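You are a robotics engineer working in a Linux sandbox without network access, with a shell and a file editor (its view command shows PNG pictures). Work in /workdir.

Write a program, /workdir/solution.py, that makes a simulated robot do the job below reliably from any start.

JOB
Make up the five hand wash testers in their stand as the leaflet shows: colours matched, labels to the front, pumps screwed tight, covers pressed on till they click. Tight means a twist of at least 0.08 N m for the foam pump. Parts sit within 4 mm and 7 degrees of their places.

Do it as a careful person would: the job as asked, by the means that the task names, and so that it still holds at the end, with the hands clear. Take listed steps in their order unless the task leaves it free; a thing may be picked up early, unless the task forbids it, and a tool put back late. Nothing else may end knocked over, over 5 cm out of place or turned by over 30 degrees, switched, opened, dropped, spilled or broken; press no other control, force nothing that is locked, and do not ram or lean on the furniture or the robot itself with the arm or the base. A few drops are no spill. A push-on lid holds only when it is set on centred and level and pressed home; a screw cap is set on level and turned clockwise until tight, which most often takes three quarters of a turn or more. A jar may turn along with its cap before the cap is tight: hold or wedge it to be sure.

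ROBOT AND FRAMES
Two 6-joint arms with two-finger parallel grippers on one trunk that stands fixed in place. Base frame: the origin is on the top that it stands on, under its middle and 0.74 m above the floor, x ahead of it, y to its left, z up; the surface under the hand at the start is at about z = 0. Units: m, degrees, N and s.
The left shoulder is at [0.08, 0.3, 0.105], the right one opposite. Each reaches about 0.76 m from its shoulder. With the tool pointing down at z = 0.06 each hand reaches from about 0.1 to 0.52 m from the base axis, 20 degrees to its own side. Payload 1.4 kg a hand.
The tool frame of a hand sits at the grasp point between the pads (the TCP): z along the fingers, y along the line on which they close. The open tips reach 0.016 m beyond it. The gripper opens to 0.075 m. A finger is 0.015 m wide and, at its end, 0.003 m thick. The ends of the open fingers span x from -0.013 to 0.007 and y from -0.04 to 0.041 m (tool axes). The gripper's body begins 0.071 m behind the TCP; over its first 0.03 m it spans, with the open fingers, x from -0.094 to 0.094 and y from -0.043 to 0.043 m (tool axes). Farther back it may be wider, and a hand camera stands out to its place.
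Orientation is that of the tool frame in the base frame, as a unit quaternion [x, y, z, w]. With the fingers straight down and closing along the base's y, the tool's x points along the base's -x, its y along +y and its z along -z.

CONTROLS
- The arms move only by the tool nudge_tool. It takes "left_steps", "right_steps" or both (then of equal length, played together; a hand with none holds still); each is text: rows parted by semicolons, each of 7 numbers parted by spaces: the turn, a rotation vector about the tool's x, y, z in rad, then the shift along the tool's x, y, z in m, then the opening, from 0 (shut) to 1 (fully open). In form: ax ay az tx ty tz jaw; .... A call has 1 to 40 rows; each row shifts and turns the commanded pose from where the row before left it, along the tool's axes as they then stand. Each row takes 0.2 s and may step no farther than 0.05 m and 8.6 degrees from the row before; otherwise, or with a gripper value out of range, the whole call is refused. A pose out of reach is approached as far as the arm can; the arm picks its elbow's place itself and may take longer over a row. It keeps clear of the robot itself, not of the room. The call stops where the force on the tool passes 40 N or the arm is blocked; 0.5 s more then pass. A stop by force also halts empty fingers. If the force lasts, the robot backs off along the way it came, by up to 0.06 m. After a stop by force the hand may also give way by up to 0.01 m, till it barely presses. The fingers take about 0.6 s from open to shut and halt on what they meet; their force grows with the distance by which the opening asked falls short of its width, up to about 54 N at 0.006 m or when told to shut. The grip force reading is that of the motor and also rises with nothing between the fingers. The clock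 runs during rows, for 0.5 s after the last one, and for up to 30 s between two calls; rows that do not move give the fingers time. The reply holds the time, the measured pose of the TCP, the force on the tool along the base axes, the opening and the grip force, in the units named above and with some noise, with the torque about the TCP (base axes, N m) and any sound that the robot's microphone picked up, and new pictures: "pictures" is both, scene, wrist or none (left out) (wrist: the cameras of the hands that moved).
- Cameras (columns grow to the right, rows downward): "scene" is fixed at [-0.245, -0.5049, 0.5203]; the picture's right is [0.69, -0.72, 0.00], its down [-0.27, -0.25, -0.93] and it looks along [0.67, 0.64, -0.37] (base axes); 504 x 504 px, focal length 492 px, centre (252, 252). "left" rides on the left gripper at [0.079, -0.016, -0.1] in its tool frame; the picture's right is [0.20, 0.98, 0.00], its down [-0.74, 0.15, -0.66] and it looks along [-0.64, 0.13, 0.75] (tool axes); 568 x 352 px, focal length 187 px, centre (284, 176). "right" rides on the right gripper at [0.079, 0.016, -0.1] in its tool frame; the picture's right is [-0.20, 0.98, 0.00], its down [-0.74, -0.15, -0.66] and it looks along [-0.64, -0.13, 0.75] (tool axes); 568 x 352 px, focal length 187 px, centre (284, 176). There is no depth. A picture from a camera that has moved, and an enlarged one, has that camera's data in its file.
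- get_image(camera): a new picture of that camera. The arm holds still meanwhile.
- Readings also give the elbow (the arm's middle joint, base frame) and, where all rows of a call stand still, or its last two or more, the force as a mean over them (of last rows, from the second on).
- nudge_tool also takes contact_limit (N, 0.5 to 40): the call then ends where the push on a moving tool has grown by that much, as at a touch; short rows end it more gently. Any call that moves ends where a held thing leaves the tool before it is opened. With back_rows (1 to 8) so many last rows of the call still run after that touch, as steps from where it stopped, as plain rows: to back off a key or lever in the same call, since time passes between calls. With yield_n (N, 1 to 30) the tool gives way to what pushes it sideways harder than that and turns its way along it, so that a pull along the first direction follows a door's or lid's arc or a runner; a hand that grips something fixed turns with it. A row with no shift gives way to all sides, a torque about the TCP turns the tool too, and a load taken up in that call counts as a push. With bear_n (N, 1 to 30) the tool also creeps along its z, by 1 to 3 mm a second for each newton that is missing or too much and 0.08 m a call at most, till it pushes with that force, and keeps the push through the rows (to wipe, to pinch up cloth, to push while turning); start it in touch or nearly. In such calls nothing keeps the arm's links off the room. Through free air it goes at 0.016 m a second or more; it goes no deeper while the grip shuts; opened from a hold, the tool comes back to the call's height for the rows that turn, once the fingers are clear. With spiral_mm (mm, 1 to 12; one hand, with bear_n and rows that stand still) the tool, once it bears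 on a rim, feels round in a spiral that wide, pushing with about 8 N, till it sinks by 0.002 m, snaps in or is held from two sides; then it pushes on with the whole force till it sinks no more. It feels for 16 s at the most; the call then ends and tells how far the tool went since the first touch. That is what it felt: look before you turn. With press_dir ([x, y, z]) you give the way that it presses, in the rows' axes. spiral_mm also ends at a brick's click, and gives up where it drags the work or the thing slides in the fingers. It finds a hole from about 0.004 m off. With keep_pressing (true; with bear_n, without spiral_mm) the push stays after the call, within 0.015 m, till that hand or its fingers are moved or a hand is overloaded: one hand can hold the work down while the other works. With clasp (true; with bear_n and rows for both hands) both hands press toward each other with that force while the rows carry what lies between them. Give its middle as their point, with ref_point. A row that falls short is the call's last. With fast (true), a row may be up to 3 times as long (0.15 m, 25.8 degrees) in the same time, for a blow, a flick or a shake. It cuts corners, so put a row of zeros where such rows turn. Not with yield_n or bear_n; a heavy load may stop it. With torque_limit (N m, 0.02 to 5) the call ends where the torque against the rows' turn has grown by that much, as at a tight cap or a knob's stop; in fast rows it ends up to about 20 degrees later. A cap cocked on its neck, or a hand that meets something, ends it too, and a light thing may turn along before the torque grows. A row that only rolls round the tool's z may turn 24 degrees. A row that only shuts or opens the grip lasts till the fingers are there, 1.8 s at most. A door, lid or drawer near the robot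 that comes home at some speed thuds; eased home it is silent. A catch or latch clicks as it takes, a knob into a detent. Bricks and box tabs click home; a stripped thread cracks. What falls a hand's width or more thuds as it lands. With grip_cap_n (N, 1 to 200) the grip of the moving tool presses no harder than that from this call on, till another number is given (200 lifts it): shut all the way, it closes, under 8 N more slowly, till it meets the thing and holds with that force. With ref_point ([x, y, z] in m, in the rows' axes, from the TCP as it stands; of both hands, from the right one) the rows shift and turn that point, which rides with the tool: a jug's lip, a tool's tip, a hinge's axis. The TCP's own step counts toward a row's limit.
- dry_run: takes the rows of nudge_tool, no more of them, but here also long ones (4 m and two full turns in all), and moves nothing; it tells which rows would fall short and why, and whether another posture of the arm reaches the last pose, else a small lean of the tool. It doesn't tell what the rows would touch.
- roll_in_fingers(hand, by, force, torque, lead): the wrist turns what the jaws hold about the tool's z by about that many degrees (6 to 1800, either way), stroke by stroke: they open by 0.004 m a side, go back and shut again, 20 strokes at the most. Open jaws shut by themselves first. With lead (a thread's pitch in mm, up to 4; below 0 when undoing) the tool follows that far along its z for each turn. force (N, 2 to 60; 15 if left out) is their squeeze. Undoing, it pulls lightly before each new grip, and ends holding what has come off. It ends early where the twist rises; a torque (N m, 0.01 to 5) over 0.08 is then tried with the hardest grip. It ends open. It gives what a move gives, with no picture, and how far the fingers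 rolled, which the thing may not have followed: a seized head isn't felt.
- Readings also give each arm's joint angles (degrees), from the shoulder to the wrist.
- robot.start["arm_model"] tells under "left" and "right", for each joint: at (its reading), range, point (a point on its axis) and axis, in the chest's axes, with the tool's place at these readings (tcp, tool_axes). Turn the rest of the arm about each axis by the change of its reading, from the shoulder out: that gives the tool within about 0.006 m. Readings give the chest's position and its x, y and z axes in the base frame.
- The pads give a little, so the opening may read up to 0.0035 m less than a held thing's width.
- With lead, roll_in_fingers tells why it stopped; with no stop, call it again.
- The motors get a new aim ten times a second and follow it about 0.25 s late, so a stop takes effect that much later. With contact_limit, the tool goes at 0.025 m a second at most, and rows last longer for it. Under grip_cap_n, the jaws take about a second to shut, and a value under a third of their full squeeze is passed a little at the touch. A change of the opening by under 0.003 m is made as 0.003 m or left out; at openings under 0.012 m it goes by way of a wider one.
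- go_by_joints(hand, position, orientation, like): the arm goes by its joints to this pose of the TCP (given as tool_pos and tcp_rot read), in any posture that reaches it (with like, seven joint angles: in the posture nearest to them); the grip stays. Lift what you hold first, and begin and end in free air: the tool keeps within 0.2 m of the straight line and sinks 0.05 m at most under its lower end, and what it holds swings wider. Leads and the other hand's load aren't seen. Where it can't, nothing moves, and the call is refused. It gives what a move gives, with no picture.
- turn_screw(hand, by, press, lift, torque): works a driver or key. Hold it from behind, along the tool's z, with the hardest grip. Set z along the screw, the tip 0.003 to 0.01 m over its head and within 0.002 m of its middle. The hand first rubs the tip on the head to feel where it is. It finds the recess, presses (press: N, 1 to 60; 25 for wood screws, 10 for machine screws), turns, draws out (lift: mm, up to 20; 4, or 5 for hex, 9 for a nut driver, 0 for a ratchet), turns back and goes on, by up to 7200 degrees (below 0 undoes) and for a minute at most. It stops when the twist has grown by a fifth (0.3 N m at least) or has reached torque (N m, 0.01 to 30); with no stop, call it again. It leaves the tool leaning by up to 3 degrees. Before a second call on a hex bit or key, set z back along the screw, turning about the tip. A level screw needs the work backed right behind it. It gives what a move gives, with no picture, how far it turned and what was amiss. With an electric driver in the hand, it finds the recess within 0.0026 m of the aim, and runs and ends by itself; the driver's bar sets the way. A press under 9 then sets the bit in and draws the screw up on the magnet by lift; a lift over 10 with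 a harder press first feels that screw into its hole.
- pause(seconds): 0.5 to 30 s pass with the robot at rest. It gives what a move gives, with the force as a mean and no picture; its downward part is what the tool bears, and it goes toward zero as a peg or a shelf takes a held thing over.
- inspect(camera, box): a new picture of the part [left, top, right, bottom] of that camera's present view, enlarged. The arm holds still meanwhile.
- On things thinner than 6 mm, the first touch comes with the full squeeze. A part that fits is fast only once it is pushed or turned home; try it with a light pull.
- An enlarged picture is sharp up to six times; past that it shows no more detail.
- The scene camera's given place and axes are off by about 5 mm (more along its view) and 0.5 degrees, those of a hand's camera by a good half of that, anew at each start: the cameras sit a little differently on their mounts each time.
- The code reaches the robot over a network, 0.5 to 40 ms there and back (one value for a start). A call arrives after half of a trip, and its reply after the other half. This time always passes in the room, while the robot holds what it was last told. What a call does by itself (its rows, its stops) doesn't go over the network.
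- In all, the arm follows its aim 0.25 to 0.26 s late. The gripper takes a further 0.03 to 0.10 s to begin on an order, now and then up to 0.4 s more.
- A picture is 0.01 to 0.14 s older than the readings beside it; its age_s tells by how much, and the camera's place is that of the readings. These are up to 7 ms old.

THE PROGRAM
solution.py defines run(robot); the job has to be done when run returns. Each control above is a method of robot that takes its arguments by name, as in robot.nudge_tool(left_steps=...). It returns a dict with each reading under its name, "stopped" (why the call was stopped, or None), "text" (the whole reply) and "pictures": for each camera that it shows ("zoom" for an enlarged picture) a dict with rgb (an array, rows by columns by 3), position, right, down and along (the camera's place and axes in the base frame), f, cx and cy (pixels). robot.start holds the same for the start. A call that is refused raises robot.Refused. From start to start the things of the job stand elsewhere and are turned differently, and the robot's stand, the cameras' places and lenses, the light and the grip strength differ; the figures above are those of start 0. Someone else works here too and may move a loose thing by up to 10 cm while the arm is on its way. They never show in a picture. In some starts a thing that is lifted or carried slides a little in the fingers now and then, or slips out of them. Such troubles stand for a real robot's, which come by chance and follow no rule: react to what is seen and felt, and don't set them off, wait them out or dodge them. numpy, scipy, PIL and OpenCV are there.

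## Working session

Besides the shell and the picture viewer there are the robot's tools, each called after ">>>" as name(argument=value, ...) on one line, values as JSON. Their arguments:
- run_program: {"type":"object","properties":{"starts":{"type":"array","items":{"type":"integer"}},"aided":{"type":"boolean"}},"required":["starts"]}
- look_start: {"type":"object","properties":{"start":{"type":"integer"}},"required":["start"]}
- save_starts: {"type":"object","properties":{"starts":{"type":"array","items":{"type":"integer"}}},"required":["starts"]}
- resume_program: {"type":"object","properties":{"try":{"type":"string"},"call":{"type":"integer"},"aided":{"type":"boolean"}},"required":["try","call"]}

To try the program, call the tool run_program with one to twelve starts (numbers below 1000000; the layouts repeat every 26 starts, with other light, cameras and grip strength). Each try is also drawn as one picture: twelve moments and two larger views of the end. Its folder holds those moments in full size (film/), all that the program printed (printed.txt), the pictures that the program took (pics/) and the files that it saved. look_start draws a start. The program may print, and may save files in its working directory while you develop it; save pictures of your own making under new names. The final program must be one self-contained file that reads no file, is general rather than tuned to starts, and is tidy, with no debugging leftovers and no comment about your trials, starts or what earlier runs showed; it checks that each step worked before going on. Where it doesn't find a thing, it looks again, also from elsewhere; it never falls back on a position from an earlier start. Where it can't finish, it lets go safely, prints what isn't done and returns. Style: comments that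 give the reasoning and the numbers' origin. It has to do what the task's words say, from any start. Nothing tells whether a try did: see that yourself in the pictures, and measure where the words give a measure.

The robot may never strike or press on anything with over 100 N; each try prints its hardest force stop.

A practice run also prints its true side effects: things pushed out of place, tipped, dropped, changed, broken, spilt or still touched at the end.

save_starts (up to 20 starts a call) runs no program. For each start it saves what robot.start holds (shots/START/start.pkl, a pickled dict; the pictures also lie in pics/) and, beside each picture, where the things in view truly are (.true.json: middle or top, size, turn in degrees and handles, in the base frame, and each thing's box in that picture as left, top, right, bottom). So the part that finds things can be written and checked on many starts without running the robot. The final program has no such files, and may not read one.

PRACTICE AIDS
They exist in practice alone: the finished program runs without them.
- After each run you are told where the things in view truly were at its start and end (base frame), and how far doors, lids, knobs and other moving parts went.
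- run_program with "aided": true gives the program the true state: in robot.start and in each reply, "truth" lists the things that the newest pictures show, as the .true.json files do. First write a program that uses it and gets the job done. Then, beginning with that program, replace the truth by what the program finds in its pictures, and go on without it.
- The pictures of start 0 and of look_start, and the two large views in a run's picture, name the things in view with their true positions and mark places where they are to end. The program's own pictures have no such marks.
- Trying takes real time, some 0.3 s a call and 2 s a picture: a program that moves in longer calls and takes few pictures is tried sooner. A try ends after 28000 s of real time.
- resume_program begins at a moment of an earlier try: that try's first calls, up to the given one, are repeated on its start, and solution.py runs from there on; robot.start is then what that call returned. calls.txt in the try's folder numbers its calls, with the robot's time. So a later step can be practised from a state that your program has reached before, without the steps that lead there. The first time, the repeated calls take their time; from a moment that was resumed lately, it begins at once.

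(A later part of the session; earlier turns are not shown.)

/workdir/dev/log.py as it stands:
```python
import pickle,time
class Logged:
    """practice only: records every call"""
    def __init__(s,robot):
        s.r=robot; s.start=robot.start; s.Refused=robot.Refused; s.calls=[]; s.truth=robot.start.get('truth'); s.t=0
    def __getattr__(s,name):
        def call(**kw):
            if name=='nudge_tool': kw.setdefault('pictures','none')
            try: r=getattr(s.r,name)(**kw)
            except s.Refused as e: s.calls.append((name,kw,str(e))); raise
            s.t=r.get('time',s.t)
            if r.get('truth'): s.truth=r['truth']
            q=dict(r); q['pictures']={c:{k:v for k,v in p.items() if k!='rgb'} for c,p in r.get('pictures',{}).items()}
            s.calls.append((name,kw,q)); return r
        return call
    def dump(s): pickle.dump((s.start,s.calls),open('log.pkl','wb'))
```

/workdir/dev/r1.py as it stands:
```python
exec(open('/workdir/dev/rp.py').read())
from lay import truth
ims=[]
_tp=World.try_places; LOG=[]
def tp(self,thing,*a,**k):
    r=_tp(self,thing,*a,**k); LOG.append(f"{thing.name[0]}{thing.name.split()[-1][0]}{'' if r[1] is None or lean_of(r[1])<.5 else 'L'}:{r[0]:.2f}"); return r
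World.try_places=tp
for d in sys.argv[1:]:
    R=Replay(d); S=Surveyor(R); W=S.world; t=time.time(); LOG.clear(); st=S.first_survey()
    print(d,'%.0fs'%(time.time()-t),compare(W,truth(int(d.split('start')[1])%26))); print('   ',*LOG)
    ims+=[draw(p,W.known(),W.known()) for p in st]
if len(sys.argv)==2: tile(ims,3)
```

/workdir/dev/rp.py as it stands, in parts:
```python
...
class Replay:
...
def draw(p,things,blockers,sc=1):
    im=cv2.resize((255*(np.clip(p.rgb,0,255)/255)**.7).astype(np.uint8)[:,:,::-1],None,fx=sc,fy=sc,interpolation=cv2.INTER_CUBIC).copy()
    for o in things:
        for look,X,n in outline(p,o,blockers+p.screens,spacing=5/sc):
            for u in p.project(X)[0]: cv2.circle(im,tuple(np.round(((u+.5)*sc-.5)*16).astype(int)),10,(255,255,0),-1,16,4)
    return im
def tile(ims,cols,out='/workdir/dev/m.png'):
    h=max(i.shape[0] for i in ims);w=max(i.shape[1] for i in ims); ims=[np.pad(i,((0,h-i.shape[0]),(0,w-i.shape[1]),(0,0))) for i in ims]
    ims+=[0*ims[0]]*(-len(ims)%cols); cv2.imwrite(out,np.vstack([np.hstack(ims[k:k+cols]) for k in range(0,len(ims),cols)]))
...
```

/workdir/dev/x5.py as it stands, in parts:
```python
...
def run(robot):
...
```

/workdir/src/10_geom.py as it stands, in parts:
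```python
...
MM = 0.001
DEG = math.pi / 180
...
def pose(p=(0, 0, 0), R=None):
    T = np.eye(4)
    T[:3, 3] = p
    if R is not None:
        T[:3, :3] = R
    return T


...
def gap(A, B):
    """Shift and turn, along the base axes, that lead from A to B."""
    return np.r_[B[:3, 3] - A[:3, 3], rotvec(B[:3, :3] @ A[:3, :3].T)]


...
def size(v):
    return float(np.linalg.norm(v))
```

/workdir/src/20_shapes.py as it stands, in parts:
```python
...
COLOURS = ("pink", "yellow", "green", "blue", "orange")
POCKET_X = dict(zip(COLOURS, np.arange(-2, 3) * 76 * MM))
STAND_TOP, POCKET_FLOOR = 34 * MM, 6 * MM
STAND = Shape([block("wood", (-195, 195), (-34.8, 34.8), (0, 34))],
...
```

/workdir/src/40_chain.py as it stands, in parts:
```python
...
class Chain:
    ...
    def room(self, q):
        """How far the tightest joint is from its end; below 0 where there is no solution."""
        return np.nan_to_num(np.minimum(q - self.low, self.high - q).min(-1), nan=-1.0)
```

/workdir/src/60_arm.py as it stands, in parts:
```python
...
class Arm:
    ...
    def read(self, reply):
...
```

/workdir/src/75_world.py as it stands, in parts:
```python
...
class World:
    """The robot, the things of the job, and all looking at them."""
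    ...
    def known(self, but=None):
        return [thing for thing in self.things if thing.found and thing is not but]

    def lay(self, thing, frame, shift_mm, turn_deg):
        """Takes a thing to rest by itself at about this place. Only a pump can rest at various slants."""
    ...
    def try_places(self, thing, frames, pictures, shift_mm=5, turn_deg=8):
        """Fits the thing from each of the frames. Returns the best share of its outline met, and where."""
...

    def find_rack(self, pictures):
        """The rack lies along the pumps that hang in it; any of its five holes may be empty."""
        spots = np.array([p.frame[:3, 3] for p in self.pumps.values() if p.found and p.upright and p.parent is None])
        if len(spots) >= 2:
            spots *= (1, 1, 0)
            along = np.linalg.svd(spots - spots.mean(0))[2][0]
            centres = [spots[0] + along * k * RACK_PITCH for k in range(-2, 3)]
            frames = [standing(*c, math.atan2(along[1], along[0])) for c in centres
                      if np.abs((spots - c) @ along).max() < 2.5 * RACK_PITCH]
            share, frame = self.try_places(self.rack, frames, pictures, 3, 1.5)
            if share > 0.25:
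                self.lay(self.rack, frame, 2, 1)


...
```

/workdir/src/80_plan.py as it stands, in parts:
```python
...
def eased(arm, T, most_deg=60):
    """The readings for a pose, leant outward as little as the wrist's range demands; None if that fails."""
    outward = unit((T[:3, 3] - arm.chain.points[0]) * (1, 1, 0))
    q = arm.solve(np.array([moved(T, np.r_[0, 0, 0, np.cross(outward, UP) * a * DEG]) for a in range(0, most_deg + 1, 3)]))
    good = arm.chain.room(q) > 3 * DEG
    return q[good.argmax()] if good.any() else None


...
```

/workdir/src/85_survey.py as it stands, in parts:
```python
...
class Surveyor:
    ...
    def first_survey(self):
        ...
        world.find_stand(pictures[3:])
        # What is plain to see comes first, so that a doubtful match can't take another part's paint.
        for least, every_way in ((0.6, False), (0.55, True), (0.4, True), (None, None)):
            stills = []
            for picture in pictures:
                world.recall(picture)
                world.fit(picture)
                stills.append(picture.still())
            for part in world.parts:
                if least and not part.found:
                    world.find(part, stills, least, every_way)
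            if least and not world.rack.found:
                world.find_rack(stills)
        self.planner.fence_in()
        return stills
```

>>> run_program(starts=[15], aided=true)

```text
start 15: the program crashed; ended at 106 s after 52 calls; force stops 0; side effects: pb bottle aqua is still touched; picture: runs/015_start15/film.png
truly, at the start (base frame, m): tester stand middle [0.223, 0.166, 0.017], turned -92.0 degrees; tester bottle middle [0.311, 0.064, 0.044], turned 136.0 degrees; tester bottle middle [0.416, 0.389, 0.044], turned -28.0 degrees; tester bottle middle [0.352, 0.15, 0.044], turned -6.0 degrees; tester bottle middle [0.406, 0.295, 0.044], turned 118.0 degrees; tester bottle middle [0.172, 0.417, 0.044], turned 89.0 degrees; foam pump middle [0.406, 0.036, 0.065], turned -91.0 degrees; pump cover middle [0.335, 0.332, 0.017], turned 85.0 degrees; foam pump middle [0.383, -0.178, 0.018], turned -155.0 degrees; pump cover middle [0.335, 0.258, 0.017], turned -37.0 degrees; foam pump middle [0.407, 0.086, 0.065], turned 9.0 degrees; pump cover middle [0.317, 0.39, 0.017], turned 82.0 degrees; foam pump middle [0.405, -0.014, 0.065], turned 59.0 degrees; pump cover middle [0.347, 0.203, 0.017], turned 96.0 degrees; foam pump middle [0.404, -0.064, 0.065], turned 109.0 degrees; pump cover middle [0.361, 0.459, 0.017], turned -173.0 degrees
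truly, at the end (base frame, m): tester stand middle [0.223, 0.166, 0.017], turned -92.0 degrees; tester bottle middle [0.311, 0.064, 0.044], turned 136.0 degrees; tester bottle middle [0.416, 0.389, 0.044], turned -28.0 degrees; tester bottle middle [0.352, 0.15, 0.044], turned -6.0 degrees; tester bottle middle [0.405, 0.296, 0.058], turned 118.0 degrees; tester bottle middle [0.225, 0.242, 0.052], turned 88.0 degrees; foam pump middle [0.406, 0.036, 0.065], turned -91.0 degrees; pump cover middle [0.335, 0.332, 0.017], turned 85.0 degrees; foam pump middle [0.383, -0.178, 0.018], turned -155.0 degrees; pump cover middle [0.335, 0.258, 0.017], turned -37.0 degrees; foam pump middle [0.407, 0.086, 0.065], turned 9.0 degrees; pump cover middle [0.317, 0.39, 0.017], turned 82.0 degrees; foam pump middle [0.405, -0.014, 0.065], turned 59.0 degrees; pump cover middle [0.347, 0.203, 0.017], turned 96.0 degrees; foam pump middle [0.404, -0.064, 0.065], turned 109.0 degrees; pump cover middle [0.361, 0.459, 0.017], turned -173.0 degrees
orange bottle left t 81.0 call 32 w 0.0456 inhand err [-0.6, 1.0, -0.6] [-0.7, -0.4, -1.5]
  lined 2 [-0.3, 0.2, 31.2] [0.0, -0.4, -0.0]
  h 20 [0.1, -0.2, 20.1] seen [-0.9, -0.1, 20.4] [-0.2, 0.1, 0.2] [0.7, 0.8, -0.2]
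  h 1 [-0.5, -0.3, 3.1] seen [-1.8, -0.3, 3.7] [-0.3, 0.3, 0.5] [1.1, -0.3, 2.9]
  end [-2.7, -0.9, 4.8] [-0.4, 1.1, 0.6] [42. 38.]
blue bottle left t 106.1 call 52 w 0.0317 inhand err [-0.4, 0.3, -0.2] [-0.5, -0.2, -0.7]
Traceback (most recent call last):
  File "solution.py", line 1514, in run
    S.travel(arm,arm.solve(shifted(goal()@inverse(p.state),UP*P.rise(p,goal()))))
    ~~~~~~~~^^^^^^^^^^^^^^^^^^^^^^^^^^^^^^^^^^^^^^^^^^^^^^^^^^^^^^^^^^^^^^^^^^^^^
  File "solution.py", line 1383, in travel
    arm.follow(self.planner.route(arm, q))
               ~~~~~~~~~~~~~~~~~~^^^^^^^^
  File "solution.py", line 1353, in route
    raise Trouble(f"the {arm.side} arm has no clear way")
<run_path>.Trouble: the left arm has no clear way
```

```bash
cd /workdir && cat > dev/r2.py <<'E'
# replay a run through the current src + dev file; keeps pictures with overlays
exec(open('/workdir/dev/rp.py').read())
import traceback
exec(open('/workdir/dev/log.py').read()); Logged=lambda r:r
for f in sys.argv[2].split(','): exec(compile(open(f).read(),f,'exec'))
R=Replay(sys.argv[1]); R.dump=lambda:None
class Calls:
    def __len__(s): return R.k
    def __getitem__(s,i): return CALLS[i]
SHOTS=[]
_fit=World.fit
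def fit(self,picture,*a,**k):
    r=_fit(self,picture,*a,**k); SHOTS.append((R.k,draw(picture,self.known(),self.known()))); globals()['W']=self; return r
World.fit=fit
try: run(R)
except End: print('end of log')
except Exception as e:
    traceback.print_exc(limit=-2); tb=e.__traceback__
    while tb.tb_next: tb=tb.tb_next
    L=tb.tb_frame.f_locals
def show(ks,cols=3):
    d=dict(SHOTS); tile([d[k] for k in ks],cols)
if len(sys.argv)>3: exec(sys.argv[3])
E
python3 dev/r2.py runs/015_start15 dev/x5.py "
print([k for k,_ in SHOTS if k>22]); show([k for k,_ in SHOTS if k>24][:9])
print(L['hard'].min(0)/MM, L['hard'][0]/MM, L['hard'][-1]/MM, L['best'][:2], len(L['ways']))
print([t.name for t in L['things']])
" 2>&1 | tail -14
```

```text
               ~~~~~~~~~~~~~~~~~~^^^^^^^^
  File "/workdir/src/80_plan.py", line 172, in route
    raise Trouble(f"the {arm.side} arm has no clear way")
Trouble: the left arm has no clear way
orange bottle left t 81.0 call 52 w 0.0456 inhand err [-0.6, 1.0, -0.6] [-0.7, -0.4, -1.5]
  lined 0 [-0.3, 0.2, 31.2] [0.0, -0.4, -0.0]
  h 20 [0.1, -0.2, 20.1] seen [-0.9, -0.1, 20.4] [-0.2, 0.1, 0.2] [0.7, 0.8, -0.2]
  h 1 [-0.5, -0.3, 3.1] seen [-1.8, -0.3, 3.7] [-0.3, 0.3, 0.5] [1.1, -0.3, 2.9]
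  end [-2.7, -0.9, 4.8] [-0.4, 1.1, 0.6] [42. 38.]
blue bottle left t 106.1 call 52 w 0.0317 inhand err [-0.4, 0.3, -0.2] [-0.5, -0.2, -0.7]
[25, 27, 29, 32, 34, 36, 38, 40, 43, 45, 47, 49, 52]
[ 14.78   6.32  30.    -5.9   30.   -15.13  30.    30.     2.46  30.    -0.73  30.    30.    30.    30.    30.    30.    30.    30.    30.    30.    30.    30.    30.
  30.    30.    30.  ] [14.78 30.   30.   30.   30.   30.   30.   30.   30.   30.   30.   30.   30.   30.   30.   30.   30.   30.   30.   30.   30.   30.   30.   30.   30.   30.   30.  ] [30. 18. 30. 30. 30. 30. 30. 30. 30. 30. 30. 30. 30. 30. 30. 30. 30. 30. 30. 30. 30. 30. 30. 30. 30. 30. 30.] (np.float64(5216.185518785535), np.float64(-0.015126172189426959)) 1
['stand', 'rack', 'pink bottle', 'yellow bottle', 'green bottle', 'orange bottle', 'pink cover', 'yellow cover', 'green cover', 'blue cover', 'orange cover', 'pink pump', 'yellow pump', 'green pump', 'blue pump', 'orange pump', None, None, None, None, None, None, None, None, None, None]
```

View /workdir/dev/m.png

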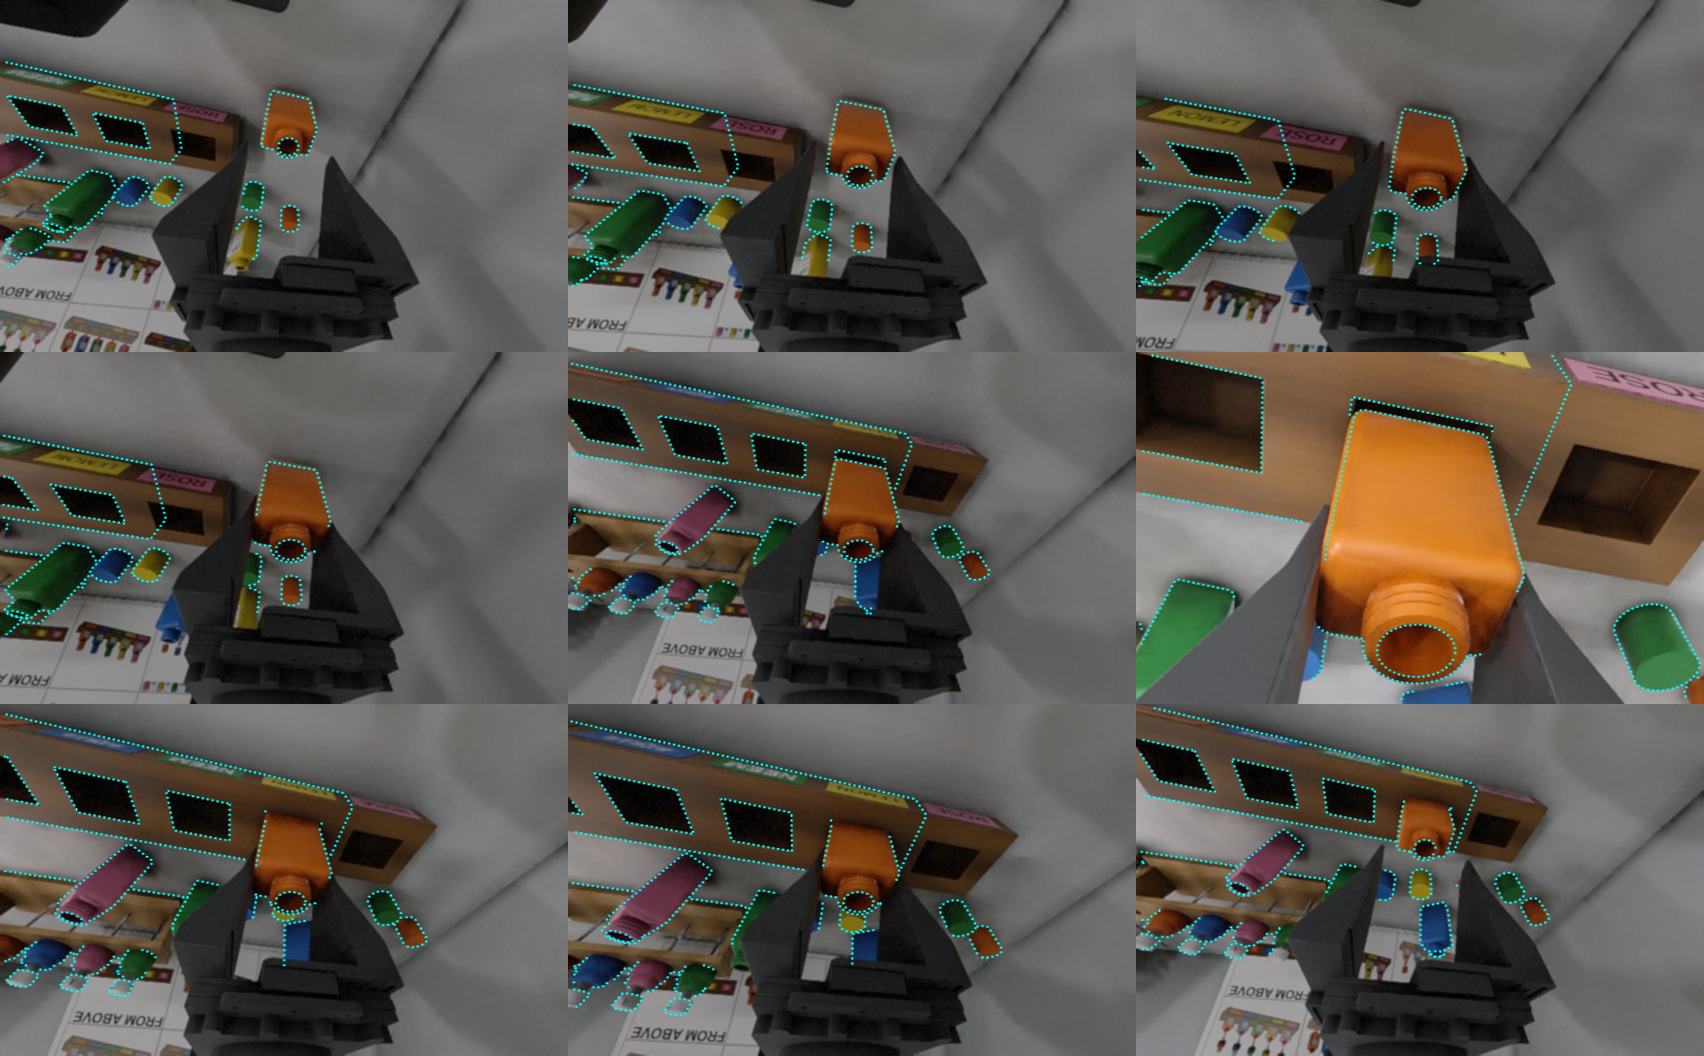

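```bash
cd /workdir && cat > dev/ed.py <<'E'
def sub(f,a,b,n=1):
    f='/workdir/src/'+f if '/' not in f else f
    s=open(f).read(); assert s.count(a)>=1,(f,a); open(f,'w').write(s.replace(a,b) if n==0 else s.replace(a,b,n))
def cut(f,a,b,new):
    f='/workdir/src/'+f if '/' not in f else f
    s=open(f).read(); i=s.index(a); j=s.index(b,i+1) if b else len(s); open(f,'w').write(s[:i]+new+s[j:])
E
python3 - <<'E'
import sys; sys.path.insert(0,'/workdir/dev')
from ed import *
sub('20_shapes.py','POCKET_X = dict(zip(COLOURS, np.arange(-2, 3) * 76 * MM))\nSTAND_TOP, POCKET_FLOOR = 34 * MM, 6 * MM','POCKET_PITCH, STAND_TOP, POCKET_FLOOR = 76 * MM, 34 * MM, 8 * MM\nPOCKET_X = dict(zip(COLOURS, np.arange(-2, 3) * POCKET_PITCH))')
sub('75_world.py','''    def find_rack(''','''    def count_pockets(self, pictures):
        """A stand that is taken to be one pocket farther along also fits fairly well: tries both ways."""
        here = self.stand.frame
        frames = [here @ pose((k * POCKET_PITCH, 0, 0)) for k in (0, -1, 1)]
        frame = self.try_places(self.stand, frames, pictures, 2, 0.5)[1]
        if size(gap(here, frame)[:3]) > POCKET_PITCH / 2:
            self.lay(self.stand, frame, 3, 1)
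            self.stand.facing = 0.0

    def find_rack(''')
sub('85_survey.py','''            for part in world.parts:
                if least and''','''            world.count_pockets(stills)
            for part in world.parts:
                if least and''')
sub('80_plan.py','''    good = arm.chain.room(q) > 3 * DEG
''','''    q[:, 5] = np.clip(q[:, 5], arm.chain.low[5] + 4 * DEG, arm.chain.high[5] - 4 * DEG)
    good = arm.chain.room(q) > 3 * DEG
''')
E
python3 dev/r1.py runs/015_start15 runs/014_start23 2>&1 | tail; python3 dev/build.py dev/log.py dev/x5.py
```

```text
runs/015_start15 24s gauge 1,1,-0.2 median 1.0 bad ['yellow pump:8mm'] missing []
    ss:0.88 pb:0.72 yb:0.60 gb:0.51 bb:0.79 ob:0.78 pc:0.74 yc:0.74 gc:0.69 bc:0.53 oc:0.64 pp:0.65 yp:0.36 gp:0.58 bp:0.64 op:0.57 rr:0.39 ss:0.88 yb:0.75 gb:0.75 bc:0.80 yp:0.38 ypL:0.60 gp:0.67 gpL:0.10 op:0.58 opL:0.11 ss:0.88 ss:0.88
runs/014_start23 19s gauge -0,1,-0.0 median 0.8 bad ['orange bottle:yaw180'] missing []
    ss:0.89 pb:0.64 yb:0.70 gb:0.56 bb:0.73 ob:0.69 pc:0.77 yc:0.83 gc:0.76 bc:0.76 oc:0.66 pp:0.71 yp:0.73 gp:0.74 bp:0.80 op:0.70 rr:0.53 ss:0.88 gb:0.66 gbL:0.24 gbL:0.18 ss:0.88 ss:0.88
```

>>> run_program(starts=[15], aided=true)

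```text
start 15: the program crashed; ended at 113 s after 49 calls; force stops 0; side effects: none; picture: runs/016_start15/film.png
truly, at the start (base frame, m): tester stand middle [0.223, 0.166, 0.017], turned -92.0 degrees; tester bottle middle [0.311, 0.064, 0.044], turned 136.0 degrees; tester bottle middle [0.416, 0.389, 0.044], turned -28.0 degrees; tester bottle middle [0.352, 0.15, 0.044], turned -6.0 degrees; tester bottle middle [0.406, 0.295, 0.044], turned 118.0 degrees; tester bottle middle [0.172, 0.417, 0.044], turned 89.0 degrees; foam pump middle [0.406, 0.036, 0.065], turned -91.0 degrees; pump cover middle [0.335, 0.332, 0.017], turned 85.0 degrees; foam pump middle [0.383, -0.178, 0.018], turned -155.0 degrees; pump cover middle [0.335, 0.258, 0.017], turned -37.0 degrees; foam pump middle [0.407, 0.086, 0.065], turned 9.0 degrees; pump cover middle [0.317, 0.39, 0.017], turned 82.0 degrees; foam pump middle [0.405, -0.014, 0.065], turned 59.0 degrees; pump cover middle [0.347, 0.203, 0.017], turned 96.0 degrees; foam pump middle [0.404, -0.064, 0.065], turned 109.0 degrees; pump cover middle [0.361, 0.459, 0.017], turned -173.0 degrees
truly, at the end (base frame, m): tester stand middle [0.223, 0.166, 0.017], turned -92.0 degrees; tester bottle middle [0.227, 0.318, 0.052], turned -92.0 degrees; tester bottle middle [0.416, 0.389, 0.044], turned -28.0 degrees; tester bottle middle [0.352, 0.15, 0.044], turned -6.0 degrees; tester bottle middle [0.406, 0.295, 0.044], turned 118.0 degrees; tester bottle middle [0.172, 0.417, 0.044], turned 89.0 degrees; foam pump middle [0.406, 0.036, 0.065], turned -91.0 degrees; pump cover middle [0.335, 0.332, 0.017], turned 85.0 degrees; foam pump middle [0.383, -0.178, 0.018], turned -155.0 degrees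; pump cover middle [0.335, 0.258, 0.017], turned -37.0 degrees; foam pump middle [0.407, 0.086, 0.065], turned 9.0 degrees; pump cover middle [0.317, 0.39, 0.017], turned 82.0 degrees; foam pump middle [0.405, -0.014, 0.065], turned 59.0 degrees; pump cover middle [0.347, 0.203, 0.017], turned 96.0 degrees; foam pump middle [0.404, -0.064, 0.065], turned 109.0 degrees; pump cover middle [0.361, 0.459, 0.017], turned -173.0 degrees
pink bottle left t 90.7 call 32 w 0.0456 inhand err [0.2, 0.2, 0.6] [0.1, 0.1, 0.7]
  lined 4 [-0.4, -0.1, 29.9] [-0.0, -0.0, 0.1]
  h 20 [-0.9, 0.2, 18.9] seen [-2.1, -0.6, 19.3] [-0.1, 0.7, 0.2] [1.8, 0.4, 0.3]
  h 1 [-0.7, 0.0, 2.2] seen [-2.2, -0.6, 2.1] [-0.3, 1.0, 0.2] [2.7, -0.5, 2.5]
  end [-2.3, -0.7, 3.0] [-0.2, 1.2, -0.1] [43. 37.]
Traceback (most recent call last):
  File "solution.py", line 1522, in run
    arm=c.arm; S.take(p,c)
               ~~~~~~^^^^^
  File "solution.py", line 1457, in take
    arm.line(backed(part.frame @ carry.grasp, distance), 0.5)
    ~~~~~~~~^^^^^^^^^^^^^^^^^^^^^^^^^^^^^^^^^^^^^^^^^^^^^^^^^
  File "solution.py", line 890, in line
    self.follow(path + PLAY * np.where(np.abs(way) == 1, way, self.play), pace, free)
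    ~~~~~~~~~~~^^^^^^^^^^^^^^^^^^^^^^^^^^^^^^^^^^^^^^^^^^^^^^^^^^^^^^^^^^^^^^^^^^^^^^
  File "solution.py", line 874, in follow
    raise Trouble(f"a pose is out of the {self.side} arm's reach")
<run_path>.Trouble: a pose is out of the left arm's reach
```

```bash
cd /workdir && sed -i 's/SHOTS.append((R.k,draw(picture,self.known(),self.known())))/SHOTS.append((R.k,draw(picture,self.known(),self.known(),SC)))/; s/^SHOTS=\[\]/SHOTS=[]; SC=int(os.environ.get("SC",1))/' dev/r2.py && SC=4 python3 dev/r2.py runs/016_start15 dev/x5.py "
print([k for k,_ in SHOTS if k>22]); d=dict(SHOTS); ks=[k for k,_ in SHOTS if k>22]
print([(p.name,round(p.facing,1)) for p in W.bottles.values()])
tile([d[32][350:1000,850:1450],d[34][350:1000,850:1450],cv2.resize(d[38],None,fx=.46,fy=.46)[:,250:850],d[40][350:1000,850:1450],d[42][350:1000,850:1450],d[45][250:900,850:1450]],3)
" 2>&1 | tail -2
```

```text
[25, 27, 29, 32, 34, 36, 38, 40, 42, 45, 47, 49]
[('pink bottle', np.float32(22.0)), ('yellow bottle', np.float32(15.4)), ('green bottle', np.float32(15.1)), ('blue bottle', np.float32(15.7)), ('orange bottle', np.float32(0.9))]
```

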